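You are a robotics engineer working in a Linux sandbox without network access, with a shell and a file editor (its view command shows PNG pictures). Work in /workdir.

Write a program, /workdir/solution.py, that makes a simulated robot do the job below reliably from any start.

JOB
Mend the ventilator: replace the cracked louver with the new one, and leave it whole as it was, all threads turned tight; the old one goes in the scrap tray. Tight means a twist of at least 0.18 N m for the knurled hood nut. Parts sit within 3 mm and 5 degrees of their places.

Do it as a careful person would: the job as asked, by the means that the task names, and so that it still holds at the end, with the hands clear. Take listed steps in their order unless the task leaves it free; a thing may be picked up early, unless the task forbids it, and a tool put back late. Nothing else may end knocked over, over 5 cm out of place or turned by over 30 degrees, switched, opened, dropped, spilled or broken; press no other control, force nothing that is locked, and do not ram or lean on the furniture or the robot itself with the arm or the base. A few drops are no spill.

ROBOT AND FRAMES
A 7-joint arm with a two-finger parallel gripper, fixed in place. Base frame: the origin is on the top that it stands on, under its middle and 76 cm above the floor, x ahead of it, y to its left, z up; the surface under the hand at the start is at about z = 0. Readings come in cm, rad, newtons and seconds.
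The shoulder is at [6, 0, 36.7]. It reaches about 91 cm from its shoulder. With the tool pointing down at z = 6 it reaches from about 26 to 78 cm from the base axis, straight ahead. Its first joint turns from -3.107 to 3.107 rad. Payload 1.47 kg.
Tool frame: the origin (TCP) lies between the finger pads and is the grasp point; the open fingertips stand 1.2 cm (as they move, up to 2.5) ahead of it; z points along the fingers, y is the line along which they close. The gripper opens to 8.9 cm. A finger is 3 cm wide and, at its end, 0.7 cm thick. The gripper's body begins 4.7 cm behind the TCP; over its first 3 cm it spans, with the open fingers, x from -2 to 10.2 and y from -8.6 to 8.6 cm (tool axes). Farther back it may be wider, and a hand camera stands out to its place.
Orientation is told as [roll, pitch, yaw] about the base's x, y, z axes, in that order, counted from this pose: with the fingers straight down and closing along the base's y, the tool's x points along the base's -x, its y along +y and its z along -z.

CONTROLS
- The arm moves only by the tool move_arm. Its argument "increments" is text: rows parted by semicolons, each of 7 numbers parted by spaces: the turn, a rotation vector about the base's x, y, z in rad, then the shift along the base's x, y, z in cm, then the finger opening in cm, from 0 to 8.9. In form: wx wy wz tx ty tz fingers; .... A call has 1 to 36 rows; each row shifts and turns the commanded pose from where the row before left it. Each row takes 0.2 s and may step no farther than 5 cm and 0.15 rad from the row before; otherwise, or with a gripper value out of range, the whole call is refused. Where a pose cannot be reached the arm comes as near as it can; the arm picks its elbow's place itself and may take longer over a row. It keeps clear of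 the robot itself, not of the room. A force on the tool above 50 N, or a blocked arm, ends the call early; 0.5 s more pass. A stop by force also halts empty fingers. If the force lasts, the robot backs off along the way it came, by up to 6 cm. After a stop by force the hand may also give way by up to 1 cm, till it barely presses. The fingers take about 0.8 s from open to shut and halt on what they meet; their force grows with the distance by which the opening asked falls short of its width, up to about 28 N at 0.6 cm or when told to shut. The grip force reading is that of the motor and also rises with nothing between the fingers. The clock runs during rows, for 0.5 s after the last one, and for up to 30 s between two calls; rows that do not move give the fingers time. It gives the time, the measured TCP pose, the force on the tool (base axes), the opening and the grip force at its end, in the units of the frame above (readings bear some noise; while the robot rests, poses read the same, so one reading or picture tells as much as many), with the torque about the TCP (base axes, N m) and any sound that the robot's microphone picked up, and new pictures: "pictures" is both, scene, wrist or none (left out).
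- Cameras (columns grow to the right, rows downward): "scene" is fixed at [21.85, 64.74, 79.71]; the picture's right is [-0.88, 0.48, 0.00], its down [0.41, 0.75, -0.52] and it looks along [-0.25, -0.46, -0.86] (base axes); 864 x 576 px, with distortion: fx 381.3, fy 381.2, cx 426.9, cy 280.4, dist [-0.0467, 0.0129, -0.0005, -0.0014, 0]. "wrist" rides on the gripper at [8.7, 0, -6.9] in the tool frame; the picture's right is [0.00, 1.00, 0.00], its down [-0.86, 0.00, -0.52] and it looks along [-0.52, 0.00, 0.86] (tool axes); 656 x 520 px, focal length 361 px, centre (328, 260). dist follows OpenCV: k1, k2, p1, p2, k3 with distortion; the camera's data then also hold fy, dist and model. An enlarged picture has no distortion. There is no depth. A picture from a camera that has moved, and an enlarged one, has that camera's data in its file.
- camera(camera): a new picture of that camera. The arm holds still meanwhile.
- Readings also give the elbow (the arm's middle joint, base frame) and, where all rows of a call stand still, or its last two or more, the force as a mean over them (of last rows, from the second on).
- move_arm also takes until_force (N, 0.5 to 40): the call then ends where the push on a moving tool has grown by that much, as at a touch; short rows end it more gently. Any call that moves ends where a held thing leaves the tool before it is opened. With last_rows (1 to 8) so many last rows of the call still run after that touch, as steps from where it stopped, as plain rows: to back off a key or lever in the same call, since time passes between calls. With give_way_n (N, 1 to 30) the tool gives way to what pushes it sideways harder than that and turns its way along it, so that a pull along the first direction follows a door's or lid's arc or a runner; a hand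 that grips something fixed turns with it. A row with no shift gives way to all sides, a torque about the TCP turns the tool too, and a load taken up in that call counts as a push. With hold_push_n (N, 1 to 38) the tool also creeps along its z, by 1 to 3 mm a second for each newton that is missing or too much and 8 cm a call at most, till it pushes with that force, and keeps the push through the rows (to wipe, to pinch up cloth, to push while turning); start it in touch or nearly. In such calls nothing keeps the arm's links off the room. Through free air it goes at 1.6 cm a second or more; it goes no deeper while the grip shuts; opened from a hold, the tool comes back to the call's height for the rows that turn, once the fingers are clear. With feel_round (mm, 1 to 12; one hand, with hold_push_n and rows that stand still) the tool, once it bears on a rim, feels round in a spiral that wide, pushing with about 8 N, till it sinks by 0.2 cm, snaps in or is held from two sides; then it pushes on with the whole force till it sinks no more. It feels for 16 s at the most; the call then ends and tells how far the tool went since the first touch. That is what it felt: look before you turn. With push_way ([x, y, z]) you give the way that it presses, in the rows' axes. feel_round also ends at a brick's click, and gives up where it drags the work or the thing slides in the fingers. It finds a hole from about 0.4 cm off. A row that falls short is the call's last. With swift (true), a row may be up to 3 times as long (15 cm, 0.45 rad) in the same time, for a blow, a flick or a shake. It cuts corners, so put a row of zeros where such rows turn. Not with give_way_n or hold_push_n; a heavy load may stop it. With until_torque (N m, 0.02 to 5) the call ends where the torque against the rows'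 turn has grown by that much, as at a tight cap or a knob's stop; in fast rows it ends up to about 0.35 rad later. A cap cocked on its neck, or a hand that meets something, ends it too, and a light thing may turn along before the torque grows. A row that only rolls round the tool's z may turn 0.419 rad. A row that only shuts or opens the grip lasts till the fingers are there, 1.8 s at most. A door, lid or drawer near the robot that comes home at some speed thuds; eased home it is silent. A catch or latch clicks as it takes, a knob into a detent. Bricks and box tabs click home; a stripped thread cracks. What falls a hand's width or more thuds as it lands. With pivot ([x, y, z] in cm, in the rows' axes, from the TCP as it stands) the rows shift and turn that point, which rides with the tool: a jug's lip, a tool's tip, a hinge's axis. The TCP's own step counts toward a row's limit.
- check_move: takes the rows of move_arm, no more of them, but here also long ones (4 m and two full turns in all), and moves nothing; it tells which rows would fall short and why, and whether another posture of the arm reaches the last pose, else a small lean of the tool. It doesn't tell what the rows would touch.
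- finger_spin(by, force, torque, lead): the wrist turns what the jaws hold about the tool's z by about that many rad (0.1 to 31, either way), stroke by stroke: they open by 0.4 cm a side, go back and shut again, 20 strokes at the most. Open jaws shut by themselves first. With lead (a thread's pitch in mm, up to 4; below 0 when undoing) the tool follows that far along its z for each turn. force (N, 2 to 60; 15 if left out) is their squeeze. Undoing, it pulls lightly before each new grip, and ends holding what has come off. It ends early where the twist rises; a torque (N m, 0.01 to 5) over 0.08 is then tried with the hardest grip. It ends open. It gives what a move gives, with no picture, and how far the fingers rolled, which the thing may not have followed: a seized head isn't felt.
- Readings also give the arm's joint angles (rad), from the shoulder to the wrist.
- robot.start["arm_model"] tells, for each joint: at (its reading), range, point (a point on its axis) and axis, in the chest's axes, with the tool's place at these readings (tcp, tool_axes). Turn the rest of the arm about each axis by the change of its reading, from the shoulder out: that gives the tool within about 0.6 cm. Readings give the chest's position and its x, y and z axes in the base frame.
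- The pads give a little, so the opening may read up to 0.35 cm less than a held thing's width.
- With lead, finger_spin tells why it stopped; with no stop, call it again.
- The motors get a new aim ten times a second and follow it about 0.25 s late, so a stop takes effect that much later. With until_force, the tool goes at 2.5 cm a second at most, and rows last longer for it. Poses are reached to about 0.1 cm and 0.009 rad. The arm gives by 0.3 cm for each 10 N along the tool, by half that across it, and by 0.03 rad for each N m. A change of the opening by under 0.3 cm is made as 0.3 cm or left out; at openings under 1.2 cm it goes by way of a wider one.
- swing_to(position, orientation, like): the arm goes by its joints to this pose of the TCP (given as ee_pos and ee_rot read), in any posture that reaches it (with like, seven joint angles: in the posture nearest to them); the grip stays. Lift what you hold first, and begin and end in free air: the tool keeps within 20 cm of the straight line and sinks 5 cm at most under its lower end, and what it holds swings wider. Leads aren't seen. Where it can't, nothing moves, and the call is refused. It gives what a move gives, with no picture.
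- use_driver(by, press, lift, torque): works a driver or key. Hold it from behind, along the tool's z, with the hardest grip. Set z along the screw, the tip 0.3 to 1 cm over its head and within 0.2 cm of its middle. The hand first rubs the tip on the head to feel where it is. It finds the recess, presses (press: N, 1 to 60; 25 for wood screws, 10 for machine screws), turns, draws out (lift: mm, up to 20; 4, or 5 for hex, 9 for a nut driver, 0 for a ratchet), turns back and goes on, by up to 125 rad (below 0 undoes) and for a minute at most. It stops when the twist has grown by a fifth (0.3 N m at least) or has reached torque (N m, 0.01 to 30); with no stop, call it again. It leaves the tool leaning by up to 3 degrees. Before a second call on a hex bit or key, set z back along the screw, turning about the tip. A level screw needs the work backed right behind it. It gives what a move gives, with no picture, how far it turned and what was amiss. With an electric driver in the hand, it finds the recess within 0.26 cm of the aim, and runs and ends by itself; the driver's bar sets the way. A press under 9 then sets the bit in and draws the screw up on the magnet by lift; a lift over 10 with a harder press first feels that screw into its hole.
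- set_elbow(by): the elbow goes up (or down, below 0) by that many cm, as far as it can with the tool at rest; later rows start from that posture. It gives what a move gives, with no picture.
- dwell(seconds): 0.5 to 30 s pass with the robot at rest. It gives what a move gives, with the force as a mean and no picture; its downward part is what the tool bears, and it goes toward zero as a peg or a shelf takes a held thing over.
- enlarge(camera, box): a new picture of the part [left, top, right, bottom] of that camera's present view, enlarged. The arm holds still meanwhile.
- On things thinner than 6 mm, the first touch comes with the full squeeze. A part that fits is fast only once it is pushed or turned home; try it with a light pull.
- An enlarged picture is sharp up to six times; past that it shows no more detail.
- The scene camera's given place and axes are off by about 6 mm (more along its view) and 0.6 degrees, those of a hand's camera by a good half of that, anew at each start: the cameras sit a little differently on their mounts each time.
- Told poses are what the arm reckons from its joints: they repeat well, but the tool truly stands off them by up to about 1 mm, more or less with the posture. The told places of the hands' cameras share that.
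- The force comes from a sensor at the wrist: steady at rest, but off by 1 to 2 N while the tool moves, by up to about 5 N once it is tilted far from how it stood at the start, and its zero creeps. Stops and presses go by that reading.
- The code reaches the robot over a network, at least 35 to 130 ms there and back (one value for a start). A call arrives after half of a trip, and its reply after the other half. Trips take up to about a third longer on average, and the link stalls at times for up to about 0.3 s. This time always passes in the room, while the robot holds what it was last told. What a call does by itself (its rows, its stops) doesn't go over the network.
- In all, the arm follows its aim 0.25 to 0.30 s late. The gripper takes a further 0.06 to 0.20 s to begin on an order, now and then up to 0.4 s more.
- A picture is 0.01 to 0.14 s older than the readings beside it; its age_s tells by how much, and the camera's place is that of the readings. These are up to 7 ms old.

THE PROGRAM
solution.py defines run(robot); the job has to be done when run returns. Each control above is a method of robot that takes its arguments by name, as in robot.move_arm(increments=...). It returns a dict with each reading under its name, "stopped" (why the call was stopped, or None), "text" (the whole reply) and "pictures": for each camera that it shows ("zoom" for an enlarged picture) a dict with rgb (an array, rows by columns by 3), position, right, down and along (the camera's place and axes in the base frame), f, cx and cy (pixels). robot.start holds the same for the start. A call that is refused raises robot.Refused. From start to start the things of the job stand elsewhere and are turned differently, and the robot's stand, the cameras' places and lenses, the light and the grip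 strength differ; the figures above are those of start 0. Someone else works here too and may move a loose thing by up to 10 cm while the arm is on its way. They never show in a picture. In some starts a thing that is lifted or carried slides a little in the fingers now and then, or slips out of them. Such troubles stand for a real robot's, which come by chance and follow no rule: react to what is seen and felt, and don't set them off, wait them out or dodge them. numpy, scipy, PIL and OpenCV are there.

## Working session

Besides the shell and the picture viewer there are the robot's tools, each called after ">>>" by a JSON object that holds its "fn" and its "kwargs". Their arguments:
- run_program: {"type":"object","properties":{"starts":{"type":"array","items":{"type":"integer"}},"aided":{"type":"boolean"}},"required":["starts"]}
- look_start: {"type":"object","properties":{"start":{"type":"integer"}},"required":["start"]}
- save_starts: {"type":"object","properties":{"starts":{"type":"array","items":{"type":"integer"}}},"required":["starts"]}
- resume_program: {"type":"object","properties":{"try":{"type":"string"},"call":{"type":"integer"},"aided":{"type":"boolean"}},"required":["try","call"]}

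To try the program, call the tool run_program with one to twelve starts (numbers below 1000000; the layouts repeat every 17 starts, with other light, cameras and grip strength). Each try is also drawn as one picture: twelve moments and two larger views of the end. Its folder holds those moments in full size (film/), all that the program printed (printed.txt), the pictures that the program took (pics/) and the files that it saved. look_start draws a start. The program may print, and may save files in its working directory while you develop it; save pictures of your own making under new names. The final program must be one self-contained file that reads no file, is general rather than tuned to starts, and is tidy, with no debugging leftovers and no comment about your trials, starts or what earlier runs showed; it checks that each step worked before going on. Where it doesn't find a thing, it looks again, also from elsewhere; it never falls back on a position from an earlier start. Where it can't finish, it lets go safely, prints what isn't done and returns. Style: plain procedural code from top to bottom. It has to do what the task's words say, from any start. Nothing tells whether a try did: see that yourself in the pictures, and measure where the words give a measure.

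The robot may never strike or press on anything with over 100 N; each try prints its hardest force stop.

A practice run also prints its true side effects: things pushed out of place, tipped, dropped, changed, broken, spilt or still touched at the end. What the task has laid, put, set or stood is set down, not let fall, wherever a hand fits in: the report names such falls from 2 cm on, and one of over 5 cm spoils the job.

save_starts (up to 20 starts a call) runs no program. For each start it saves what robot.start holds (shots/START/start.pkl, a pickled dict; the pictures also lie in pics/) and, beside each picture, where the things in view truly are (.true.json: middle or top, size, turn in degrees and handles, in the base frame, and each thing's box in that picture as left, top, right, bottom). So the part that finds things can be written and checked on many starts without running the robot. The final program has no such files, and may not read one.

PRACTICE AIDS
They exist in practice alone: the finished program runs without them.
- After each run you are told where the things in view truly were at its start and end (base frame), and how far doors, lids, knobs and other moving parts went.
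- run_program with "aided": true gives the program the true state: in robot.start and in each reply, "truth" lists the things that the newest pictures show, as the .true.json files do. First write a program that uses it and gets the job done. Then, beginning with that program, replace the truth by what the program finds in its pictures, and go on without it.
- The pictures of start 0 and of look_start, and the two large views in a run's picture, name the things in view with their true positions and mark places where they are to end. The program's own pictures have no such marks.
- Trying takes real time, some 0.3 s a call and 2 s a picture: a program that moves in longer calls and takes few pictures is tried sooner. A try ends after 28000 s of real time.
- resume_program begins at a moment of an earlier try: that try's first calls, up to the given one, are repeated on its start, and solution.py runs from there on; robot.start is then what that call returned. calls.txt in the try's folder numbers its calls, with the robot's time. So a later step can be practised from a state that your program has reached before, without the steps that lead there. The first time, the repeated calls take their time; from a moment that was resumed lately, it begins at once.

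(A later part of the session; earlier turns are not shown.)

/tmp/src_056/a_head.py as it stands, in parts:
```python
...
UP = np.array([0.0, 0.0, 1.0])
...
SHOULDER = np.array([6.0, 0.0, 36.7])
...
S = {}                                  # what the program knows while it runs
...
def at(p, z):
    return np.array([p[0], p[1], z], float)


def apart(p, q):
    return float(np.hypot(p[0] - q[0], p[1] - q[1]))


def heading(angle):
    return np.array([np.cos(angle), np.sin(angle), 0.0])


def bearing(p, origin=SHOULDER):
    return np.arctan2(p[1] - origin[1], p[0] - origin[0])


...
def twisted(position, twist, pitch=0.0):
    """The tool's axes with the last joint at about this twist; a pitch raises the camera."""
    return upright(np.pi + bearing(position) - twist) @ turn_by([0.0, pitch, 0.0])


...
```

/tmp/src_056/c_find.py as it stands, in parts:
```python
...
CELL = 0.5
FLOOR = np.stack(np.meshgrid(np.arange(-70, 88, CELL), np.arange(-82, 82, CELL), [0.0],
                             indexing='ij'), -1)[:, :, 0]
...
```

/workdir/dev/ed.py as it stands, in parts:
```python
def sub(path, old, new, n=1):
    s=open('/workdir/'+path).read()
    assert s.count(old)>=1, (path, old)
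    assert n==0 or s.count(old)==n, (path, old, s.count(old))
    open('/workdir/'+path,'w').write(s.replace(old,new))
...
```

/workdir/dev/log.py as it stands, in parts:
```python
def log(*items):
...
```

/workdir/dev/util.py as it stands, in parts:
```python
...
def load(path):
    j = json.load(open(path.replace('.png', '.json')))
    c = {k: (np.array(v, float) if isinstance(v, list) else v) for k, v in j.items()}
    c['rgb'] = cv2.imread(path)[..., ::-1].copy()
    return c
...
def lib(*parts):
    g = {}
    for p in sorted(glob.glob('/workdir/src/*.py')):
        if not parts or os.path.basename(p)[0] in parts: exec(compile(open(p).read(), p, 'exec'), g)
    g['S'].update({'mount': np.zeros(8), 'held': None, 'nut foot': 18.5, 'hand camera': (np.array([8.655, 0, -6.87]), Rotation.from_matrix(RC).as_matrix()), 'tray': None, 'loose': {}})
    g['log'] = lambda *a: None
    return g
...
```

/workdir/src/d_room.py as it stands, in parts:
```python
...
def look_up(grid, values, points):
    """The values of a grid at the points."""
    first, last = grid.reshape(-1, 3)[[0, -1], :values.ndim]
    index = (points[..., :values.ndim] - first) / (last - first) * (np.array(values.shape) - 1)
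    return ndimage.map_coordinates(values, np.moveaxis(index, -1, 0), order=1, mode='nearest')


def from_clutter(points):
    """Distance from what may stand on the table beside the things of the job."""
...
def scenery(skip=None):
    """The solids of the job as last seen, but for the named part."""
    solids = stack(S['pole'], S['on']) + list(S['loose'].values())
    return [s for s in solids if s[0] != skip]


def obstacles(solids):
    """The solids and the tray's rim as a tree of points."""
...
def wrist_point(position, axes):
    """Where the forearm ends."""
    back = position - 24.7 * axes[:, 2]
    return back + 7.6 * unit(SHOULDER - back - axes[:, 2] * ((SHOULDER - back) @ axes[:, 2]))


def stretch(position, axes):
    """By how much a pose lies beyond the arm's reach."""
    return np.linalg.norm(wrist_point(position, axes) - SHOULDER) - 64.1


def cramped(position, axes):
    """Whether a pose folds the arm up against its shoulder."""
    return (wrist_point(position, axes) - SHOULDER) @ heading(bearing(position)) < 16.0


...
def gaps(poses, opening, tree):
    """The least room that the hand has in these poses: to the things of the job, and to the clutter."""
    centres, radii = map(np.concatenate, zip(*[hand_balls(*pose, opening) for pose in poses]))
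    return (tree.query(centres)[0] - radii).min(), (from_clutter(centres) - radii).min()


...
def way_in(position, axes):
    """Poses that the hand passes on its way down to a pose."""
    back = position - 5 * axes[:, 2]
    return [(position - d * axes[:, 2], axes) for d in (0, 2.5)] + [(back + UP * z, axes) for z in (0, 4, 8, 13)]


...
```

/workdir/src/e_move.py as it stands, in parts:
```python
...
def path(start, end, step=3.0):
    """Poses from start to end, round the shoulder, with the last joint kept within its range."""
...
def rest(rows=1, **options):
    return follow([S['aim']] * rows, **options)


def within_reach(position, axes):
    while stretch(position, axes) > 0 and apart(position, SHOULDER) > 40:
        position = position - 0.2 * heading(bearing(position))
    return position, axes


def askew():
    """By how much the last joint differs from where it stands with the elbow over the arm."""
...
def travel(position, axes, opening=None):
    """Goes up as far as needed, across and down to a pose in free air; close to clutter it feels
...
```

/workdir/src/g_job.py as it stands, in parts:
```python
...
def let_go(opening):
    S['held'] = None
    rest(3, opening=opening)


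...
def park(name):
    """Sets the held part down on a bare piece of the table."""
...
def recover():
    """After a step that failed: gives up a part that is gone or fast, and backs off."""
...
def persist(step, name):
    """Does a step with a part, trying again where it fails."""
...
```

```bash
cd /workdir && cat src/g_job.py
```

```text
# ---------------------------------------------------------------- taking and putting

def choose(options, opening, name):
    """The roomiest of the poses (penalty, position, axes) that the arm can take."""
    for _, position, axes in roomiest(options, opening, scenery(name))[:12]:
        if lean(-axes[:, 2]) < 0.2 or in_reach(position, axes):
            return position, axes
    raise NoRoom('there is no room for the hand at the %s' % name)


def in_reach(position, axes):
    poses = [S['aim']] + path(S['aim'], (at(position, 30), axes), 12) + [(position, axes)]
    poses = poses[::len(poses) // 30 + 1] + poses[-1:]
    rows = [' '.join('%.5f' % x for x in (*turn_between(a, b), *(q - p), S['opening']))
            for (p, a), (q, b) in zip(poses, poses[1:])]
    return 'would fall short' not in S['robot'].check_move(increments=';'.join(rows))


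def shut_on(solid):
    """Shuts the fingers on a part and notes how it sits in them."""
    name, foot, axis = solid
    rest(4, opening=0.0)
    if not holding(name):
        rest(3)
    if not holding(name):
        rest(3, opening=spread_for(name))
        raise Trouble('the fingers missed the %s' % name)
    S['held'] = name
    S['in hand'] = (S['tool'].T @ (foot - S['tcp'])) * [1, 0, 1], unit((S['tool'].T @ axis) * [1, 0, 1])


def let_go(opening):
    S['held'] = None
    rest(3, opening=opening)


def grip_place(solid, axes):
    """Where the TCP goes to grip a part with the tool in these axes."""
    name, _, axis = solid
    back = PARTS[name]['grip'] - PARTS[name]['waist']
    position = middle_of(solid) - axes[:, 2] * back
    ground = middle_of(solid)[2] - depth(name, axis)
    tips = position[2] + axes[2, 2] * tip_reach(PARTS[name]['width']) - 1.5 * abs(axes[2, 0])
    return position + UP * max(ground + 0.3 - tips, 0)


def grips(solid, square):
    """The ways to grip a loose part, as (penalty, position, axes).  One that has tumbled is gripped
    so that it can be set down more upright; with square, the hand does not lean for one that stands.
    The nut is best taken with the wrist already turned back for its first stroke."""
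    name, foot, axis = solid
    if abs(axis[2]) > 0.99:
        yaws = np.pi + bearing(foot) - TWISTS
    else:
        yaws = np.arctan2(axis[1], axis[0]) + np.array([0, np.pi])
    options = []
    for yaw in yaws:
        for pitch in [0.0] if square and axis[2] > 0.99 else PITCHES:
            axes = upright(yaw) @ turn_by([0, pitch, 0])
            skew = np.arctan2(axis @ axes[:, 0], -axis @ axes[:, 2])
            left = abs(skew - np.clip(skew, PITCHES[0], PITCHES[-1]))
            penalty = 12 * left + 2 * abs(pitch) + (lean(axis) < 0.8) * (4 * abs(skew) + 2 * (abs(skew) > 0.1))
            if name == 'nut' and axis[2] > 0.99:
                penalty += 0.4 * abs(twist_of(foot, axes) + SWING)
            options.append((penalty, grip_place(solid, axes), axes))
    best = min(option[0] for option in options)
    return [option for option in options if option[0] < best + 7]


def reach_for(name, options, opening):
    """Looks at a loose part once more and brings the open fingers round it, in the roomiest of the poses."""
    tree = obstacles(scenery(name))
    position, axes = choose([o for o in options if not pinches(*o[1:], opening, tree)], opening, name)
    offset = position - middle_of(S['loose'][name])
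    travel(position - 5 * axes[:, 2], axes, opening)
    view = look()
    mind_tray([view], position)
    off = sight_part(view, name)
    if off is None or off > 1.0:
        raise Trouble('the %s is not where it was' % name)
    position = middle_of(S['loose'][name]) + offset
    move(position - 4 * axes[:, 2], axes)
    if not move(position, axes, 0.5, until_force=5) and np.linalg.norm(S['tcp'] - position) > 0.4:
        move(position - 5 * axes[:, 2], axes, 1.5)
        raise NoRoom('the fingers met something on their way to the %s' % name)


def draw_out(name):
    """Draws a part that lies against something into the open, by any grip that fits."""
    solid, opening = S['loose'][name], PARTS[name]['width'] + 1.6
    options = []
    for twist in TWISTS:
        for pitch in PITCHES:
            axes = twisted(solid[1], twist, pitch)
            across = unit(at(axes[:, 0], 0))
            position = grip_place(solid, axes)
            options += [(2 * abs(pitch) + 2 * abs(x), position + x * across, axes) for x in (-1, -0.5, 0, 0.5, 1)]
            if name.endswith('louver'):
                options.append((2 * abs(pitch) + 3, position + 1.9 * UP, axes))
    reach_for(name, options, opening)
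    (position, axes), middle, tree = S['aim'], middle_of(S['loose'].pop(name)), obstacles(scenery())

    def room(way):
        steps = np.linspace(0.25, 1, 4)[:, None] * way
        part = np.minimum(tree.query(middle + steps)[0], from_clutter(middle + steps)) - radius(name)
        hand = [gaps([(position + step, axes)], opening, tree)[0] for step in steps]
        return np.minimum(np.minimum(part, hand), 3).sum() - 0.3 * abs(apart(middle + way, SHOULDER) - 46)

    way = max((length * heading(a) for length in (3, 6) for a in np.arange(16) * np.pi / 8), key=room)
    log('draw out', name, position - middle, axes[:, 1], axes[:, 2], way)
    rest(4, opening=0.0)
    move(position + way + 0.2 * UP, axes, 0.5, until_force=5)
    S['last seen'][name] = middle + S['tcp'] - position
    let_go(opening)
    move(S['aim'][0] - 5 * axes[:, 2], axes, 1.5)
    examine(name, S['last seen'][name], 0.0)


def pick_up(name, square):
    """Grips a loose part and lifts it a little."""
    try:
        reach_for(name, grips(S['loose'][name], square), spread_for(name))
    except NoRoom:
        draw_out(name)
        raise Trouble('the %s had to be drawn into the open' % name)
    shut_on(S['loose'][name])
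    del S['loose'][name]
    position, axes = S['aim']
    move(position - 2.5 * axes[:, 2] + 2.5 * UP, axes, 1.5)


def poses_on_rod(name, offset, pitch=0.0):
    """Poses that put the given point of the tool at a part's seat, at any twist."""
    seat = at(S['pole'], PARTS[name]['seat'])
    return [(0.0, seat - axes @ offset, axes) for axes in (twisted(seat, t, pitch) for t in TWISTS)]


def bears_pole():
    return S['reading']['ft_force'][2] < -5


def lift_off(name):
    """Draws the held part up and off the rod."""
    position, axes = S['aim']
    clear = at(position, ROD_TOP + 0.8 + PARTS[name]['grip'])
    for _ in range(3):
        passed = move(clear, axes, 0.5, until_force=7)
        if bears_pole():
            break
        if passed:
            S['on'].remove(name)
            return move(clear + 2.7 * UP, axes, 1.5)
    move(position, axes, 0.3)
    raise Trouble('the %s sticks on the rod' % name)


def take_off(name):
    """Takes the top part off the rod."""
    if name == 'nut':
        unscrew()
    else:
        grip = PARTS[name]['grip']
        _, axes = choose(poses_on_rod(name, grip * UP), spread_for(name), name)
        travel(at(S['pole'], 24.5), axes, spread_for(name))
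        if sight_pole(look()) > 1.0:
            raise Trouble('the pole is not where it was')
        position = at(S['pole'], PARTS[name]['seat'] + grip)
        move(at(position, 23.5), axes)
        if not move(position, axes, 0.5, until_force=5) and S['tcp'][2] > position[2] + 0.4:
            raise Trouble('the fingers met something on their way to the %s' % name)
        shut_on((name, at(position, PARTS[name]['seat']), UP))
    lift_off(name)


def locate(name):
    if not S['held'] and name not in S['on'] and name not in S['loose']:
        find(name)


def take(name):
    """Takes a part from wherever it is, so that it is held about square."""
    for count in range(5):
        locate(name)
        if name in S['on']:
            take_off(name)
        elif not S['held']:
            pick_up(name, count > 0)
        sight_held(look())
        if held_square():
            return
        park(name)
    raise Trouble('the %s cannot be gripped square' % name)


def standing_poses(place, yaws):
    """Poses that set the held part down at a place, as upright as can be."""
    name, (foot, axis) = S['held'], S['in hand']
    middle = middle_of((name, foot, axis))
    options = []
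    for extra in (0, 0.15, -0.15, 0.3):
        for yaw in yaws:
            axes = upright(yaw) @ turn_by([0, np.clip(held_skew() + extra, PITCHES[0], PITCHES[-1]), 0])
            position = place + UP * depth(name, axes @ axis) - axes @ middle
            options.append((20 * abs(extra), position, axes))
    return options


def set_down(position, axes, opening):
    """Lowers the held part till it stands, lets go of it and looks where it stays."""
    name = S['held']
    move(position + 4 * UP, axes)
    above = feel_down(position - 0.8 * UP) - 0.8
    log('set down', name, above)
    if above > 2.2:
        raise Trouble('the %s met something on its way down' % name)
    _, foot, axis = held_solid()
    let_go(opening)
    S['last seen'][name] = foot
    move(S['aim'][0] - 5 * axes[:, 2], axes, 1.5)
    if lean(axis) < 0.5:
        S['loose'][name] = name, at(middle_of((name, foot, axis)), TRAY_FLOOR * in_tray(foot)), UP
        if sight_part(look(), name) is not None:
            return
    if not examine(name, foot, 0.0):
        raise Trouble('the %s is not where it was set down' % name)


def park(name):
    """Sets the held part down on a bare piece of the table."""
    for _ in range(4):
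        options = []
        for penalty, place in parking_places(name):
            yaws = np.pi + bearing(place) - TWISTS[::2]
            options += [(penalty + extra, *pose) for extra, *pose in standing_poses(place, yaws) if extra == 0]
        position, axes = choose(options, spread_for(name), name)
        place = at(position + axes @ middle_of((name, *S['in hand'])), 0)
        travel(position + 12 * UP, axes)
        patch = np.linalg.norm(FLOOR - place, axis=-1) < radius(name) + 2.5
        bare = looks_bare(look(), patch)
        log('park', place, bare)
        S['bare'][patch] = False
        if bare:
            set_down(position, axes, spread_for(name))
            S['bare'][patch] = True
            return
    raise Trouble('there is no bare place for the %s' % name)


def scrap(name):
    """Sets the held part down in the middle of the tray."""
    opening = PARTS[name]['width'] + 1.2
    for level in (24, 8, 8, 8):
        centre, yaw = S['tray']
        yaws = [yaw + side * np.pi / 2 + a for side in (-1, 1) for a in np.arange(-0.9, 1.0, 0.15)]
        position, axes = choose(standing_poses(at(centre, TRAY_FLOOR), yaws), opening, name)
        travel(position + level * UP, axes)
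        if not sight_tray([look()], centre):
            find_tray(centre)
        elif level == 8 and apart(S['tray'][0], centre) < 1.0:
            break
    else:
        raise Trouble('the tray does not stay in its place')
    set_down(position + S['tray'][0] - centre, axes, opening)
    if not in_tray(middle_of(S['loose'][name]), 2.5):
        raise Trouble('the %s is not in the tray' % name)


def find_rod(name, axes, seat):
    """Lowers the held part over the rod.  Where it lands on the rod's end, it is tried again a
    little to the side, round and round."""
    size = 0.11 if name == 'nut' else 0.22
    misses = [0 * UP] + [size * r * heading(a) for r in (1, 2) for a in (0, np.pi, 1, -1, 2.1, -2.1)]
    foot, axis = S['in hand']
    highest = 0.0
    for miss in misses + misses[:3]:
        over = at(S['pole'], 0) - axes @ (foot + miss)
        move(over + (ROD_TOP + 0.4) * UP, axes, 0.45, until_force=4)
        above = feel_down(over + (seat - 0.6) * UP, 4.0) - 0.6
        log('find rod', name, miss[:2], above)
        if above < (max(0.15, highest - 0.36) if name == 'nut' else 0.6):
            S['in hand'] = foot + miss, axis
            return
        if not -1.0 < seat + above - ROD_TOP < 0.3:
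            break
        highest = max(highest, above)
        move(at(S['aim'][0], over[2] + ROD_TOP + 0.4), axes, 0.5)
        trim()
    raise Trouble('the %s does not go on the rod' % name)


def put_on(name, seat):
    """Threads the held part on the rod and lowers it till its foot is at the seat."""
    options = poses_on_rod(name, S['in hand'][0], held_skew())
    _, axes = choose(options[:2] if name == 'nut' else options, spread_for(name), name)
    travel(at(S['pole'], ROD_TOP + 3.5) - axes @ S['in hand'][0], axes)
    view = look()
    sight_held(view)
    if sight_pole(view) > 1.0 or not held_square():
        raise Trouble('the %s or the pole has shifted' % name)
    axes = upright(yaw_of(axes)) @ turn_by([0, held_skew(), 0])
    move(at(S['pole'], ROD_TOP + 2.2) - axes @ S['in hand'][0], axes)
    trim()
    find_rod(name, axes, seat)
    S['on'].append(name)


def sight_on_rod(name):
    """Brings the pole's place up to date and gives the height of a part's foot on the rod."""
    view = look()
    if sight_pole(view) > 1.0:
        raise Trouble('the pole is not where it was')
    level = height_on_rod(view, name)
    if level is None:
        S['on'].remove(name)
        S['last seen'][name] = S['pole']
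        raise Trouble('the %s is not on the rod' % name)
    return level


def leave_seated(name):
    """Lets go of a part on the rod and checks from above that it is on its seat."""
    let_go(spread_for(name))
    move(at(S['aim'][0], 25.5), step=1.5)
    if abs(sight_on_rod(name) - PARTS[name]['seat']) > 0.3:
        raise Trouble('the %s is not on its seat' % name)


# ---------------------------------------------------------------- the nut

def stroke(level, start, end, lead=0.0, step=0.4, **options):
    """Turns the hand from one twist to another, with the held nut on the pole's axis; it sinks by
    lead for each rad."""
    across = S['in hand'][0][0] if S['held'] else 0.0
    poses = []
    for twist in np.linspace(start, end, int(np.ceil(abs(end - start) / step)) + 1):
        axes = twisted(S['pole'], twist)
        poses.append((at(S['pole'], level - lead * (twist - start)) - across * axes[:, 0], axes))
    return follow(path(S['aim'], poses[0]) + poses[1:], **options)


def pressed_turn(by, step=0.06, **options):
    """Turns the held nut on, or off below 0, under a light push that keeps the pole from turning along."""
    position, axes = S['aim']
    count = int(np.ceil(abs(by) / step))
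    poses = [(position, turn_by(-UP * by * (k + 1) / count) @ axes) for k in range(count)]
    if not follow(poses, hold_push_n=5, **options):
        return False
    S['aim'] = at(position, S['tcp'][2] - GIVE * S['reading']['ft_force'][2]), S['aim'][1]
    return True


def open_and_return(level, twist):
    let_go(5.0)
    stroke(level, twist_of(*S['aim']), twist)
    trim()


def sight_nut():
    S['nut foot'] = np.clip(sight_on_rod('nut'), PARTS['nut']['seat'], NUT_LOOSE)


def grip_nut(twist):
    """Grips the nut on the rod; gives the height of the TCP."""
    position, axes = at(S['pole'], S['nut foot'] + PARTS['nut']['grip']), twisted(S['pole'], twist)
    if S['tcp'][2] < position[2] + 1:
        move(position, axes)
    elif not move(position, axes, 0.5, until_force=5):
        raise Trouble('the fingers met something on their way to the nut')
    shut_on(('nut', at(position, S['nut foot']), UP))
    S['in hand'] = PARTS['nut']['grip'] * UP, -UP
    return position[2]


def nut_is_free():
    """Tries the held nut with a light pull; one that does not follow is eased back."""
    (position, axes), before = S['aim'], S['tcp'][2]
    move(position + 0.5 * UP, axes, 0.075, until_force=3.5)
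    log('pull', S['tcp'][2] - before, S['reading']['ft_force'], bool(S['reading']['stopped']))
    if S['tcp'][2] > before + 0.33 and not bears_pole():
        return True
    move(position, axes)
    return False


def undo_gently(level):
    """An undoing stroke near the thread's end.  A nut that resists there would turn the pole along,
    so it is turned on a little, which sets it right."""
    for _ in range(2):
        if stroke(level, twist_of(*S['aim']), -SWING, LEAD, 0.15, until_torque=0.15):
            return True
        twist = twist_of(*S['aim'])
        stroke(level, twist, twist + 0.5, LEAD, 0.15, until_torque=0.15)
    return False


def unscrew():
    """Turns the nut off its thread, stroke by stroke, and ends holding it."""
    travel(at(S['pole'], 25.5), twisted(S['pole'], SWING), 5.0)
    for count in range(18):
        if count % 3 == 0:
            sight_nut()
        level = grip_nut(SWING)
        near_end = S['nut foot'] > NUT_LOOSE - 0.25
        if count == 0 and not near_end:
            pressed_turn(-0.6)
            log('loosened', twist_felt(), S['reading']['ft_force'], S['tcp'][2] - level)
        if not (undo_gently(level) if near_end else stroke(level, twist_of(*S['aim']), -SWING, LEAD)):
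            raise Trouble('the nut does not turn')
        if near_end and nut_is_free():
            return
        S['nut foot'] = min(S['nut foot'] + 2 * SWING * LEAD, NUT_LOOSE)
        open_and_return(level + 2 * SWING * LEAD, SWING)
    raise Trouble('the nut does not come off')


def twist_felt():
    return S['reading']['wrist_torque'][2]


def turn_tight(zero):
    """Turns the nut on in small steps from where it met resistance; True once it is tight."""
    twists = []
    while twist_of(*S['aim']) < SWING + 0.3 and len(twists) < 12:
        pressed_turn(0.05)
        twists.append(twist_felt() - zero)
        log('tight', twists[-1], twist_of(*S['aim']), S['tcp'][2], S['reading']['ft_force'], S['reading']['opening'], S['reading']['finger_force'])
        if len(twists) > 2 and (np.mean(twists[-3:]) >= TIGHT or sum(t > 0.8 * TIGHT for t in twists) >= 6):
            return True
        if len(twists) > 4 and max(twists) < 0.08:
            break
    return False


def start_thread():
    """Gives the held nut its first turn and checks that the thread has taken it."""
    stroke(S['tcp'][2] - 0.03, twist_of(*S['aim']), SWING, LEAD, 0.14, until_torque=0.12)
    if nut_is_free():
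        lift_off('nut')
        raise Trouble('the nut has not caught its thread')
    S['caught'] = True


def screw_down():
    """Turns the nut down its thread, stroke by stroke, and ends holding it once it is tight."""
    seat = PARTS['nut']['seat']
    for count in range(16):
        log('stroke', askew(), S['reading']['ft_force'], S['tcp'][2], S['nut foot'])
        open_and_return(S['aim'][0][2], -SWING)
        if count % 3 == 0:
            sight_nut()
            if count and S['nut foot'] > NUT_LOOSE - 0.15:
                break
        zero = twist_felt()
        grip_nut(-SWING)
        step = 0.4 if S['nut foot'] > seat + 0.2 else 0.15
        if not pressed_turn(2 * SWING, step, until_torque=0.12) and turn_tight(zero):
            S['caught'] = False
            return
        S['nut foot'] = max(S['nut foot'] - 2 * SWING * LEAD, seat)
    S['caught'] = False
    raise Trouble('the nut does not get tight')


# ---------------------------------------------------------------- the job

def set_aside(name):
    take(name)
    park(name)


def discard(name):
    try:
        take(name)
    except NoRoom:
        if name in S['loose'] and in_tray(middle_of(S['loose'][name]), 1.5):
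            return
        raise
    scrap(name)


def install(name):
    take(name)
    put_on(name, PARTS[name]['seat'])
    leave_seated(name)


def fasten(name):
    locate(name)
    if name in S['on'] and S['caught']:
        travel(at(S['pole'], 25.5), twisted(S['pole'], -SWING), 5.0)
    else:
        take(name)
        put_on(name, NUT_LOOSE)
        start_thread()
    screw_down()
    leave_seated(name)


def recover():
    """After a step that failed: gives up a part that is gone or fast, and backs off."""
    name = S['held']
    gone = name and not holding(name)
    if gone:
        S['last seen'][name] = at(S['tcp'], 0)
        S['loose'].pop(name, None)
        S['on'] = [n for n in S['on'] if n != name]
    if gone or name in S['on']:
        let_go(spread_for(name))
    position, axes = S['aim']
    clear = ROD_TOP + 7 if apart(position, S['pole']) < 4 else min(position[2] + 4, 38)
    move(position - axes[:, 2] * max(clear - position[2], 0), axes, 1.0)


def persist(step, name):
    """Does a step with a part, trying again where it fails."""
    for attempt in range(10):
        try:
            if attempt:
                recover()
            if attempt % 3 == 2 and S['held']:
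                park(S['held'])
            return step(name)
        except Trouble as trouble:
            print('Trying again:', trouble)
            log('TROUBLE', trouble, S['tcp'], S['reading']['opening'], S['halt'])
    raise Hopeless('the %s could not be brought to its place' % name)


def withdraw():
    """Sets down what is held and takes the hand up and clear."""
    try:
        if S['held']:
            recover()
        if S['held']:
            park(S['held'])
        position, axes = S['aim']
        move(*within_reach(at(position, max(position[2], 36)), axes))
    except (Trouble, S['robot'].Refused) as trouble:
        print('The hand could not be taken clear:', trouble)


def run(robot):
    S.clear()
    S.update({'robot': robot, 'opening': 8.9, 'held': None, 'mount': np.zeros(8), 'pole': np.zeros(3),
              'on': list(ASSEMBLY), 'nut foot': PARTS['nut']['seat'], 'caught': False, 'stopped': False, 'loose': {},
              'last seen': {}, 'tray': None, 'clutter': None,
              'free': np.zeros(ROOM.shape[:3], bool), 'bare': np.zeros(FLOOR.shape[:2], bool)})
    note(robot.start)
    steps = [(set_aside, 'nut', 'take the nut off'),
             (set_aside, 'hood', 'take the hood off'),
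             (discard, 'cracked louver', 'put the cracked louver in the scrap tray'),
             (install, 'new louver', 'put the new louver on'),
             (install, 'hood', 'put the hood on'),
             (fasten, 'nut', 'screw the nut on tight')]
    try:
        survey()
        while steps:
            persist(*steps[0][:2])
            steps.pop(0)
        print('The ventilator is mended.')
    except (Trouble, Hopeless, robot.Refused) as reason:
        print('Stopped: %s. Not done: %s.' % (reason, '; '.join(step[2] for step in steps)))
    withdraw()
```

```bash
cd /workdir && ls -d */057* 057* 2>/dev/null | head; ls; cat dev/resume.py; cat dev/x_drop.py; cat dev/x_chaos.py; cat dev/build.py; cat dev/t_choose.py
```

```text
runs/057_start158
runs/057_start159
runs/057_start160
runs/057_start161
runs/057_start162
runs/057_start163
runs/057_start164
runs/057_start165
runs/057_start166
runs/057_start167
dev
pics
runs
shots
solution.py
src
start0
"""resume.py run time [extra.py]: builds solution.py to go on from a checkpoint; prints the call to resume at"""
import sys,glob,subprocess,re
run,t=sys.argv[1],float(sys.argv[2])
f=min(glob.glob(f'/workdir/runs/{run}/ck_*.pkl'),key=lambda f:abs(int(f[-8:-4])-t)); t=int(f[-8:-4])
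calls=[(int(l.split()[0]),float(l.split()[1])) for l in open(f'/workdir/runs/{run}/calls.txt') if re.match(r'\d+ [\d.]+ s',l)]
import pickle,gzip,base64
data=base64.b64encode(open(f,'rb').read()).decode()
open('/tmp/ck.py','w').write(f'''
def survey():
    import pickle, gzip, base64
    S.update(pickle.loads(gzip.decompress(base64.b64decode("{data}"))))
    S['skip'], S['brought'] = S['brought'], 0
    S.setdefault('caught', False); S.setdefault('stopped', False)
    note(S['reading'])
    if np.linalg.norm(S['aim'][0] - S['tcp']) > 0.5:
        S['aim'] = S['tcp'], S['tool']
    if 'experiment' in globals():
        experiment()
        raise Hopeless('experiment over')
''')
subprocess.run(['python3','/workdir/dev/build.py','/workdir/dev/log.py','/tmp/ck.py']+sys.argv[3:])
print(f,[c for c in calls if abs(c[1]-t)<1.6])
TRUE = {'nut': 'knurled hood nut', 'hood': 'rain hood', 'new louver': 'louver', 'cracked louver': 'cracked louver'}
def tr(names):
    seen = S['robot'].camera(camera='scene')['truth'] + S['robot'].camera(camera='wrist')['truth']
    return [(x['centre'], x.get('tilt')) for x in seen if x['name'] in names][:1]
def drop_test(name, cases):
    for pitch, z in cases:
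        persist(take, name)
        log('TEST drop', pitch, z)
        place = parking_places(name)[0][1]
        axes = twisted(place, 1.57 if pitch else 0.0, pitch)
        travel(at(place, z), axes)
        S['last seen'][name] = place
        let_go(8.0)
        rest(8)
        seen = tr((TRUE[name],))
        log('TRUTH', seen)
        print('dropped', name, pitch, z, place[:2], seen, '%.0f' % S['reading']['clock'])
        recover()
        try:
            persist(take, name)
        finally:
            seen = tr((TRUE[name],))
            log('TRUTH', seen)
            print('   then', seen, '%.0f' % S['reading']['clock'])
    park(name)
_sd = set_down
def set_down(*a):
    name = S['held']
    try: _sd(*a)
    finally: log('TRUTH', tr((TRUE[name],)), S['loose'].get(name))
_survey = survey
def survey():
    _survey()
    experiment()
    raise Hopeless('experiment over')
TRUE = {'nut': 'knurled hood nut', 'hood': 'rain hood', 'new louver': 'louver', 'cracked louver': 'cracked louver'}
_follow = follow
CHAOS = dict(rng=None, left={})
def follow(poses, opening=None, **options):
    name = S['held']
    if CHAOS['rng'] is None:
        import time
        CHAOS['rng'] = np.random.default_rng(int(time.time() * 1000) % 2 ** 31)
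    rng = CHAOS['rng']
    key = name, S.get('brought')
    if name and name not in S['on'] and not options and len(poses) >= 4 and CHAOS['left'].setdefault(key, 1) and name in DROPS and rng.random() < 0.7:
        CHAOS['left'][key] -= 1
        k = int(rng.integers(0, len(poses) - 1))
        if k:
            _follow(poses[:k])
        tip = heading(rng.uniform(0, 6.3)) * rng.uniform(0, 0.35)
        p, a = S['aim']
        if p[2] > 8 and (apart(p, S['pole']) > 7 or p[2] > 25):
            _follow([(p, turn_by(tip * t / 3) @ a) for t in (1, 2, 3)])
            ahead = [(p + 0.7 * (q - p), S['aim'][1]) for q, b in poses[k:k + 3]]
        else:
            ahead = [(p + 0.7 * (q - p), a) for q, b in poses[k:k + 3]]
        S['held'] = None
        _follow(ahead, PARTS[name]['width'] + 0.8)
        _follow([S['aim']] * 8, 0.0)
        S['held'] = name
        seen = [(x['centre'], x.get('tilt')) for c in ('scene', 'wrist') for x in S['robot'].camera(camera=c).get('truth', []) if x['name'] == TRUE[name]][:1]
        print('DROP', name, 't %.0f' % S['reading']['clock'], 'at', p.round(0), 'from pole %.0f' % apart(p, S['pole']), seen)
        log('DROP', name, p, seen)
        raise Trouble('the %s left the fingers' % name)
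    return _follow(poses, opening, **options)
DROPS = list(TRUE)
"""build.py [extra files]: src/*.py (+ extras) -> solution.py; without extras the log lines are left out"""
import sys,glob,re
parts=sorted(glob.glob('/workdir/src/*.py'))+sys.argv[1:]
text='\n\n\n'.join(open(p).read().strip('\n') for p in parts)+'\n'
if len(sys.argv)==1:
    text=re.sub(r'^ *log\(.*\n','',text,flags=re.M)
open('/workdir/solution.py','w').write(text)
import sys; sys.path.insert(0,'/workdir/dev')
from util import *
import pickle,gzip
np.set_printoptions(suppress=True,precision=2,linewidth=200)
g=lib(); S=g['S']; globals().update({k:v for k,v in g.items() if not k.startswith('__')})
run,t,name=sys.argv[1],int(sys.argv[2]),sys.argv[3]
S.update(pickle.load(gzip.open(f'/workdir/runs/{run}/ck_{t:04d}.pkl'))); S['clutter']=None
print(S['loose'],S['pole'],S['tray'])
tree=obstacles(scenery(name))
for m,p,a in roomiest(grips(S['loose'][name]),spread_for(name),scenery(name))[:5]:
    print('%.2f'%m,p,a[:,2],'twist %.2f'%twist_of(p,a),np.array(gaps(way_in(p,a),spread_for(name),tree)))
for pen,p,a in grips(S['loose'][name]):
    if abs(a[2,2])>0.999:
        c,r=map(np.concatenate,zip(*[hand_balls(*x,spread_for(name)) for x in way_in(p,a)]))
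        d=from_clutter(c)-r
        print('twist %.2f'%twist_of(p,a),'%.1f'%pen,np.array(gaps(way_in(p,a),spread_for(name),tree)),c[d.argmin()],cramped(p,a),'%.1f'%stretch(p,a))
from_clutter(np.zeros((1,3)))
taken=S['clutter']<=0
top=np.where(taken.any(2),taken.shape[2]-taken[:,:,::-1].argmax(2),0)
im=cv2.applyColorMap((top*15).astype(np.uint8),cv2.COLORMAP_JET); im=cv2.resize(im,None,fx=6,fy=6,interpolation=cv2.INTER_NEAREST)
def px(p): return int((p[1]+90)/1.5*6+3),int((p[0]+75)/1.5*6+3)
for n,s in list(S['loose'].items())+[('pole',(0,S['pole'])),('base',(0,SHOULDER))]: cv2.circle(im,px(s[1]),8,(255,255,255),2); cv2.putText(im,n,px(s[1]),0,.5,(255,255,255))
cv2.imwrite('/tmp/m.png',im)
```

```bash
cd /workdir && ls runs/057_start165 | head -40; grep -n "TROUBLE\|spots\|Trying" runs/057_start165/*.txt | head -30; cat dev/log.py; cat dev/util.py
```

```text
calls.txt
ck_0033.pkl
ck_0178.pkl
ck_0210.pkl
ck_0245.pkl
ck_0282.pkl
ck_0300.pkl
ck_0314.pkl
ck_0333.pkl
ck_0348.pkl
film
film.png
log.txt
looks.txt
pics
printed.txt
solution.py
runs/057_start165/log.txt:78:351 TROUBLE the nut left the fingers [45.80 26.82 25.98] 0.00 stopped in row 12: the held thing left the tool; the commanded pose is now the measured one
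runs/057_start165/log.txt:83:368 spots [[1.07 26.50 11.00 0.00] [0.72 39.00 -17.00 0.00] [0.54 77.50 20.00 0.00] [0.22 50.50 27.50 0.00] [0.14 46.50 27.50 0.00] [0.19 54.00 25.50 12.50] [0.17 44.00 19.50 0.00] [0.45 9.50 17.00 0.00] [0.13 54.00 25.50 0.00]]
runs/057_start165/log.txt:129:397 spots [[1.01 26.50 11.00 0.00] [0.26 43.50 23.00 12.50] [0.63 20.50 -8.50 0.00] [0.12 44.50 25.50 0.00] [0.48 6.00 19.50 0.00] [0.13 50.00 16.00 0.00] [0.11 55.00 23.50 0.00] [0.06 52.50 27.00 0.00] [0.07 46.00 17.00 0.00]]
runs/057_start165/log.txt:179:424 spots [[1.07 26.50 11.00 0.00] [0.67 77.00 20.00 0.00] [0.55 73.00 12.50 0.00] [0.54 60.00 1.00 0.00] [0.64 23.00 -7.00 0.00] [0.66 61.00 -13.00 0.00] [0.20 47.50 25.00 12.50] [0.22 44.00 20.00 0.00] [0.21 54.50 24.00 0.00]]
runs/057_start165/log.txt:220:466 spots [[1.07 27.00 10.50 0.00] [0.51 76.50 15.00 0.00] [0.23 44.50 19.50 0.00] [0.21 54.00 24.50 0.00] [0.18 48.50 17.50 12.50] [0.45 4.50 22.50 0.00] [0.42 9.00 15.00 0.00] [0.06 48.00 16.00 0.00] [0.05 52.50 16.50 0.00]]
runs/057_start165/log.txt:293:514 spots [[1.09 26.50 11.00 0.00] [0.73 23.50 -7.00 0.00] [0.61 77.00 19.50 0.00] [0.22 47.50 27.50 0.00] [0.24 46.00 22.50 12.50] [0.56 9.50 19.00 0.00] [0.25 45.50 17.50 0.00] [0.53 41.00 -17.00 0.00] [0.13 52.50 26.50 0.00]]
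runs/057_start165/log.txt:328:546 spots [[1.06 27.00 10.50 0.00] [0.54 64.50 3.50 0.00] [0.66 21.50 -8.00 0.00] [0.53 76.00 15.50 0.00] [0.50 8.00 26.50 0.00] [0.53 41.00 -14.50 0.00] [0.19 48.00 18.50 12.50] [0.15 43.00 22.50 0.00] [0.19 52.50 17.00 0.00]]
runs/057_start165/log.txt:360:608 spots [[1.01 27.00 11.00 0.00] [0.71 20.50 -9.00 0.00] [0.57 77.50 20.00 0.00] [0.26 44.50 24.00 0.00] [0.28 53.00 26.50 0.00] [0.24 49.00 28.00 0.00] [0.28 52.50 27.00 12.50] [0.28 55.00 23.00 0.00] [0.16 53.50 18.50 0.00]]
runs/057_start165/log.txt:435:648 spots [[1.01 27.00 11.00 0.00] [0.55 39.50 3.00 0.00] [0.29 47.50 16.50 0.00] [0.28 54.50 19.00 0.00] [0.25 55.00 23.00 0.00] [0.17 49.00 27.50 0.00] [0.23 55.00 20.00 12.50] [0.53 3.50 20.50 0.00] [0.08 53.00 26.50 0.00]]
runs/057_start165/log.txt:467:688 spots [[1.07 26.50 11.00 0.00] [0.87 38.50 -17.00 0.00] [0.70 22.50 -7.00 0.00] [0.54 77.50 20.00 0.00] [0.22 50.50 27.50 0.00] [0.14 46.50 27.50 0.00] [0.18 44.00 19.50 0.00] [0.18 54.00 25.50 12.50] [0.13 54.50 25.00 0.00]]
runs/057_start165/log.txt:520:718 spots [[1.01 26.50 11.00 0.00] [0.68 37.00 -16.00 0.00] [0.24 43.50 23.00 12.50] [0.62 20.50 -8.50 0.00] [0.49 77.50 20.00 0.00] [0.12 43.50 24.00 0.00] [0.49 6.00 19.50 0.00] [0.14 49.00 16.00 0.00] [0.11 55.00 24.00 0.00]]
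runs/057_start165/log.txt:558:749 spots [[1.07 26.50 11.00 0.00] [0.69 77.50 20.00 0.00] [0.68 61.00 -13.00 0.00] [0.51 60.50 1.00 0.00] [0.66 20.50 -9.50 0.00] [0.59 23.50 -6.50 0.00] [0.21 47.00 24.50 12.50] [0.22 44.00 20.00 0.00] [0.22 54.50 24.00 0.00]]
runs/057_start165/log.txt:640:792 spots [[1.07 27.00 10.50 0.00] [0.53 76.00 15.00 0.00] [0.22 44.50 19.50 0.00] [0.21 54.00 24.50 0.00] [0.20 48.50 17.50 12.50] [0.47 5.00 22.50 0.00] [0.47 63.50 -13.50 0.00] [0.06 47.50 16.00 0.00] [0.05 51.50 16.00 0.00]]
runs/057_start165/log.txt:711:837 spots [[1.09 26.50 11.00 0.00] [0.64 77.00 20.00 0.00] [0.71 21.00 -9.00 0.00] [0.65 24.50 -6.50 0.00] [0.23 47.50 27.50 0.00] [0.24 46.00 22.50 12.50] [0.53 9.50 19.00 0.00] [0.25 45.50 17.50 0.00] [0.13 52.00 26.00 0.00]]
runs/057_start165/log.txt:750:868 spots [[1.07 27.00 10.50 0.00] [0.67 76.50 15.00 0.00] [0.66 21.50 -8.00 0.00] [0.52 64.50 3.00 0.00] [0.54 41.00 -14.50 0.00] [0.20 47.50 19.00 12.50] [0.16 43.00 22.50 0.00] [0.50 61.00 -11.00 0.00] [0.17 52.50 17.00 0.00]]
runs/057_start165/log.txt:788:913 spots [[1.01 27.00 11.00 0.00] [0.70 22.50 -7.00 0.00] [0.58 78.00 20.50 0.00] [0.26 44.50 24.00 0.00] [0.27 53.00 26.50 0.00] [0.29 55.00 23.00 0.00] [0.22 49.00 28.00 0.00] [0.25 52.50 27.00 12.50] [0.16 53.50 18.50 0.00]]
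runs/057_start165/log.txt:819:944 spots [[1.01 27.00 10.50 0.00] [0.53 39.50 3.00 0.00] [0.30 47.50 16.50 0.00] [0.27 55.00 21.00 0.00] [0.23 54.00 25.50 0.00] [0.17 49.00 27.50 0.00] [0.52 3.50 20.50 0.00] [0.19 55.00 20.50 12.50] [0.15 53.50 17.00 0.00]]
runs/057_start165/printed.txt:1:Trying again: the nut left the fingers
def log(*items):
    def text(x):
        if isinstance(x, (float, np.floating)): return '%.2f' % x
        if isinstance(x, (np.ndarray, list, tuple)): return '[' + ' '.join(map(text, x)) + ']'
        return str(x)
    with open('log.txt', 'a') as f:
        f.write('%.0f ' % S['reading']['clock'] + ' '.join(map(text, items)) + '\n')


_look = look


def look():
    import json
    view = _look()
    r = S['reading']
    with open('looks.txt', 'a') as f:
        f.write(json.dumps(dict(t=r['clock'], ee_pos=r['ee_pos'], ee_rot=r['ee_rot'], opening=r['opening'], joints=r['joint angles'], mount=list(S['mount']), held=S['held'], nut=S['nut foot'], cam=[x.tolist() for x in S['hand camera']],
                                hand=[list(x) for x in S['in hand']] if S['held'] else None, pole=list(S['pole']), on=S['on'],
                                tray=[list(S['tray'][0]), S['tray'][1]] if S['tray'] else None,
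                                loose={k: [list(s[1]), list(s[2])] for k, s in S['loose'].items()})) + '\n')
    return view


def checkpoint():
    import pickle, gzip
    keep = {k: v for k, v in S.items() if k not in ('robot', 'reading', 'clutter')}
    pickle.dump(keep, gzip.open('ck_%04d.pkl' % round(S['reading']['clock']), 'wb', 1))


_take, _persist, _put_on, _note = take, persist, put_on, note


def note(reading):
    _note(reading)
    heard = [l for l in reading.get('text', '').split('\n') if 'sound' in l or 'heard' in l or 'microphone' in l]
    if heard:
        log('SOUND', *heard)


def take(name):
    checkpoint()
    return _take(name)


def put_on(name, seat):
    checkpoint()
    return _put_on(name, seat)


def persist(step, name):
    S['brought'] = S.get('brought', 0) + 1
    if S['brought'] < S.get('skip', 0):
        return
    log('STEP', name, step.__name__)
    return _persist(step, name)
import json, cv2, numpy as np, glob, os
def load(path):
    j = json.load(open(path.replace('.png', '.json')))
    c = {k: (np.array(v, float) if isinstance(v, list) else v) for k, v in j.items()}
    c['rgb'] = cv2.imread(path)[..., ::-1].copy()
    return c
def truth(s, name):
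    for c in ['scene', 'wrist']:
        for t in json.load(open(f'/workdir/shots/{s % 17}/pics/000_{c}.true.json'))['things']:
            if t['name'] == name: return t
from scipy.spatial.transform import Rotation
def lib(*parts):
    g = {}
    for p in sorted(glob.glob('/workdir/src/*.py')):
        if not parts or os.path.basename(p)[0] in parts: exec(compile(open(p).read(), p, 'exec'), g)
    g['S'].update({'mount': np.zeros(8), 'held': None, 'nut foot': 18.5, 'hand camera': (np.array([8.655, 0, -6.87]), Rotation.from_matrix(RC).as_matrix()), 'tray': None, 'loose': {}})
    g['log'] = lambda *a: None
    return g
RC = np.array([[0, 1, 0], [-0.8556, 0, -0.5177], [-0.5177, 0, 0.8556]]).T
def view(g, path, opening=8.88, wrist=None):
    c = load(path)
    wrist = ('dist' not in c and c['rgb'].shape[1] == 656) if wrist is None else wrist
    A = np.column_stack([c['right'], c['down'], c['along']]); R = A @ RC.T
    rd = dict(ee_pos=c['position'] - R @ [8.66, 0, -6.9], ee_rot=Rotation.from_matrix(R @ np.diag([-1., 1, -1])).as_euler('xyz'), opening=opening)
    return view_of(g, dict(rd, pictures={'wrist' if wrist else 'scene': c}), 'wrist' if wrist else 'scene')
def view_of(g, r, cam='wrist'):
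    g['note'](r); return g['make_view'](cam)
def draw(g, v, solids, others=(), scale=2, crop=True):
    im = cv2.resize(v['rgb'][..., ::-1].astype(np.uint8), None, fx=scale, fy=scale, interpolation=cv2.INTER_CUBIC); allp = []
    for k, s in enumerate(solids):
        p, n, o = g['edges_of'](v, s, solids[:k] + solids[k + 1:] + list(others))
        px = g['project'](v, s[1] + p @ g['frame'](s[2]).T); allp += list(px)
        for q, f in zip(px, o): cv2.circle(im, tuple(np.round((q + .5) * scale - .5).astype(int)), 1, (0, 255, 0) if f else (0, 0, 255), -1)
    if crop and allp:
        a = np.array(allp) * scale; lo = np.maximum(a.min(0) - 25, 0).astype(int); hi = (a.max(0) + 25).astype(int)
        im = im[lo[1]:hi[1], lo[0]:hi[0]]
    return im
def sheet(ims, path, cols=4, w=480, h=480):
    out = []
    for i in ims:
        s = min(w / i.shape[1], h / i.shape[0]); i = cv2.resize(i, None, fx=s, fy=s, interpolation=cv2.INTER_AREA if s < 1 else cv2.INTER_LINEAR)
        c = np.zeros((h, w, 3), np.uint8); c[:min(h, i.shape[0]), :min(w, i.shape[1])] = i[:h, :w]; out.append(c)
    while len(out) % cols: out.append(out[0] * 0)
    cv2.imwrite(path, np.vstack([np.hstack(out[i:i + cols]) for i in range(0, len(out), cols)]))
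import functools
@functools.cache
def looks(run):
    L = [json.loads(l) for l in open(f'/workdir/runs/{run}/looks.txt')]
    fs = [f for f in sorted(glob.glob(f'/workdir/runs/{run}/pics/*_wrist.png'), key=lambda f: int(os.path.basename(f).split('_')[0])) if not f.endswith('000_wrist.png')]
    J = [json.load(open(f.replace('.png', '.json'))) for f in fs]; k = 0
    for l in L:
        R = Rotation.from_euler('xyz', l['ee_rot']).as_matrix() @ np.diag([-1., 1, -1]); p = l['ee_pos'] + R @ l['cam'][0]
        while k < len(J) and np.linalg.norm(p - J[k]['position']) > 0.6: k += 1
        if k >= len(J): break
        l['file'] = fs[k]; k += 1
    return [l for l in L if 'file' in l]
def look_at(run, t):
    return min(looks(run), key=lambda l: abs(l['t'] - t))
def pic_at(run, t):
    return look_at(run, t)['file']
def restore(g, l):
    S = g['S']; A = np.array
    S.update(mount=A(l['mount']), held=l['held'], pole=A(l['pole']), on=list(l['on']), tray=(A(l['tray'][0]), l['tray'][1]) if l['tray'] else None,
             loose={k: (k, A(s[0]), A(s[1])) for k, s in l['loose'].items()}, reading=dict(l, clock=l['t']), tcp=A(l['ee_pos']),
             tool=Rotation.from_euler('xyz', l['ee_rot']).as_matrix() @ g['DOWN'])
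    S.setdefault('last seen', {}); S['nut foot'] = l.get('nut', 18.5)
    S.setdefault('bare', np.ones(g['FLOOR'].shape[:2], bool)); S.setdefault('free', np.zeros(g['ROOM'].shape[:3], bool))
    if l['held']: S['in hand'] = tuple(map(A, l['hand']))
    S['hand camera'] = tuple(map(A, l['cam']))
    return view_of(g, dict(l, clock=l['t'], pictures={'wrist': load(l['file'])}))
```

```bash
cd /workdir && cat > /tmp/t_near.py <<'E'
import sys; sys.path.insert(0,'/workdir/dev')
from util import *
import pickle,gzip
np.set_printoptions(suppress=True,precision=2,linewidth=200)
g=lib(); S=g['S']; globals().update({k:v for k,v in g.items() if not k.startswith('__')})
S.update(pickle.load(gzip.open(f'/workdir/runs/057_start165/ck_0348.pkl'))); S['clutter']=None; S['held']=None
place=np.array([26.5,11,0]); tree=obstacles(scenery('nut'))
for z in (2.8,11,17,24,32):
    for tw in (-2,0,2):
        p=at(place,z); a=twisted(p,tw)
        print(z,tw,cramped(p,a),(wrist_point(p,a)-SHOULDER)@heading(bearing(p)),np.linalg.norm(wrist_point(p,a)-SHOULDER), gaps(way_in(p,a),8.9,tree))
E
python3 /tmp/t_near.py; cat runs/057_start165/calls.txt | sed -n 1,12p | cut -c1-200; grep -n "33[0-9]\.\|34[0-9]\.\|35[0-9]\." runs/057_start165/calls.txt | cut -c1-120 | head -40; python3 - <<'E'
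import pickle
s=pickle.load(open('/workdir/shots/0/start.pkl','rb'))
import pprint; pprint.pprint(s['arm_model'])
E
```

```text
2.8 -2 True 15.664780248264012 18.16659957797282 (np.float64(11.793984028929113), np.float64(-1.230485558591786))
2.8 0 True 15.664780248264012 18.166599577972825 (np.float64(8.892136571570179), np.float64(1.0143561177009568))
2.8 2 True 15.664780248264012 18.166599577972825 (np.float64(11.478333260072773), np.float64(1.1105064960650903))
11 -2 True 15.664780248264012 15.696666532305587 (np.float64(12.468983911707145), np.float64(-1.4855792307012745))
11 0 True 15.664780248264012 15.696666532305589 (np.float64(10.339008923420717), np.float64(1.0003258039458371))
11 2 True 15.664780248264012 15.696666532305587 (np.float64(12.16816970854719), np.float64(1.278220369578054))
17 -2 True 15.664780248264012 16.44339807419386 (np.float64(14.723143308457017), np.float64(-1.968531179197302))
17 0 True 15.664780248264012 16.44339807419386 (np.float64(12.966285250590376), np.float64(1.0003258039458371))
17 2 True 15.664780248264012 16.44339807419386 (np.float64(14.531322471797417), np.float64(1.1887748727356686))
24 -2 True 15.664780248264012 19.732849267817414 (np.float64(17.33061558023494), np.float64(2.502669205986152))
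24 0 True 15.664780248264012 19.73284926781741 (np.float64(17.720206818084932), np.float64(2.07005180333314))
24 2 True 15.664780248264012 19.732849267817414 (np.float64(17.234786769742755), np.float64(2.8773188297745085))
32 -2 True 15.664780248264012 25.404435443961404 (np.float64(21.867757325533844), np.float64(8.176418547482749))
32 0 True 15.664780248264012 25.404435443961397 (np.float64(23.486973755560786), np.float64(5.375408643940956))
32 2 True 15.664780248264012 25.404435443961404 (np.float64(21.79144180110606), np.float64(5.7987340287593305))
1 3.1 s move_arm
2 4.5 s set_elbow
3 8.6 s move_arm
4 10.2 s move_arm
5 13.2 s move_arm
6 14.0 s move_arm
7 17.5 s move_arm
8 18.3 s move_arm
9 21.4 s move_arm
10 22.2 s move_arm
11 25.2 s move_arm
12 26.1 s move_arm
162:162 330.4 s move_arm
163:163 331.9 s move_arm
164:164 332.7 s move_arm
165:165 340.0 s move_arm
166:166 340.8 s move_arm
167:167 341.7 s move_arm
168:168 343.9 s move_arm
169:169 346.0 s move_arm
170:170 347.4 s move_arm
171:171 348.2 s move_arm
172:172 351.2 s move_arm
173:173 353.2 s move_arm
174:174 354.8 s move_arm
175:175 356.4 s move_arm
176:176 357.3 s move_arm
{'at': [0.72484, -0.19618, 0.11624, 1.91812, 0.02217, 1.41983, -2.3068],
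 'axis': [[0.0, 0.0, 1.0],
          [-0.663, 0.7486, 0.0],
          [-0.1459, -0.1292, 0.9808],
          [-0.7438, 0.668, -0.0226],
          [0.663, 0.733, -0.1519],
          [-0.7417, 0.6707, -0.0007],
          [-0.0005, -0.0016, -1.0]],
 'point': [[6.0, 0.0, 0.0],
           [6.0, 0.0, 0.0],
           [1.73, -3.79, 28.74],
           [5.15, 0.06, 29.76],
           [28.52, 26.16, 32.21],
           [28.52, 26.16, 32.21],
           [33.61, 31.78, 22.5]],
 'range': [[-3.05433, 3.05433],
           [-2.02458, 2.05949],
           [-3.05433, 3.05433],
           [-0.05236, 3.15905],
           [-3.05433, 3.05433],
           [-1.65806, 3.10669],
           [-3.05433, 3.05433]],
 'slides': [False, False, False, False, False, False, False],
 'tcp': [33.6, 31.76, 7.52],
 'tool_axes': [[-1.0, -0.0008, 0.0005],
               [-0.0008, 1.0, -0.0016],
               [-0.0005, -0.0016, -1.0]]}
```

```bash
cd /workdir && python3 - <<'E'
import sys; sys.path.insert(0,'dev')
from ed import *
sub('src/e_move.py','''def within_reach(position, axes):
    while stretch(position, axes) > 0 and apart(position, SHOULDER) > 40:
        position = position - 0.2 * heading(bearing(position))
''','''def within_reach(position, axes):
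    """The pose, shifted toward or away from the shoulder as far as the arm needs."""
    while stretch(position, axes) > 0 and apart(position, SHOULDER) > 40:
        position = position - 0.2 * heading(bearing(position))
    while cramped(position, axes):
        position = position + 0.2 * heading(bearing(position))
''')
E
cat > dev/x_near.py <<'E'
TRUE = {'nut': 'knurled hood nut', 'hood': 'rain hood', 'new louver': 'louver', 'cracked louver': 'cracked louver'}
def tr(names):
    seen = S['robot'].camera(camera='scene')['truth'] + S['robot'].camera(camera='wrist')['truth']
    return [(x['centre'], x.get('tilt')) for x in seen if x['name'] in names][:1]
def near_test(name, cases):
    for reach, z, pitch in cases:
        persist(take, name)
        places = [at(SHOULDER + reach * heading(a), 0) for a in np.arange(-1.2, 1.3, 0.1)]
        tree = obstacles(scenery())
        room = ndimage.distance_transform_edt(S['bare']) * CELL
        place = max(places, key=lambda p: min(tree.query(p)[0], 12) + min(from_clutter((p + 8 * heading(bearing(p)) + 5 * UP)[None])[0], 10) + look_up(FLOOR, room, p[None])[0])
        axes = twisted(place, 0.0, pitch)
        travel(at(place, z), axes)
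        S['last seen'][name] = place
        let_go(8.0)
        rest(8)
        seen = tr((TRUE[name],))
        log('TRUTH', seen)
        print('dropped', name, pitch, z, place[:2], seen, '%.0f' % S['reading']['clock'])
        recover()
        try:
            persist(take, name)
        finally:
            seen = tr((TRUE[name],))
            log('TRUTH', seen)
            print('   then', seen, '%.0f' % S['reading']['clock'])
    park(name)
def experiment():
    near_test('nut', [(23, 5, -0.3), (20, 9, -0.45), (17, 5, -0.45), (20, 14, -0.45)])
E
python3 dev/resume.py 057_start165 333 dev/x_near.py
```

```text
/workdir/runs/057_start165/ck_0333.pkl [(163, 331.9), (164, 332.7)]
```

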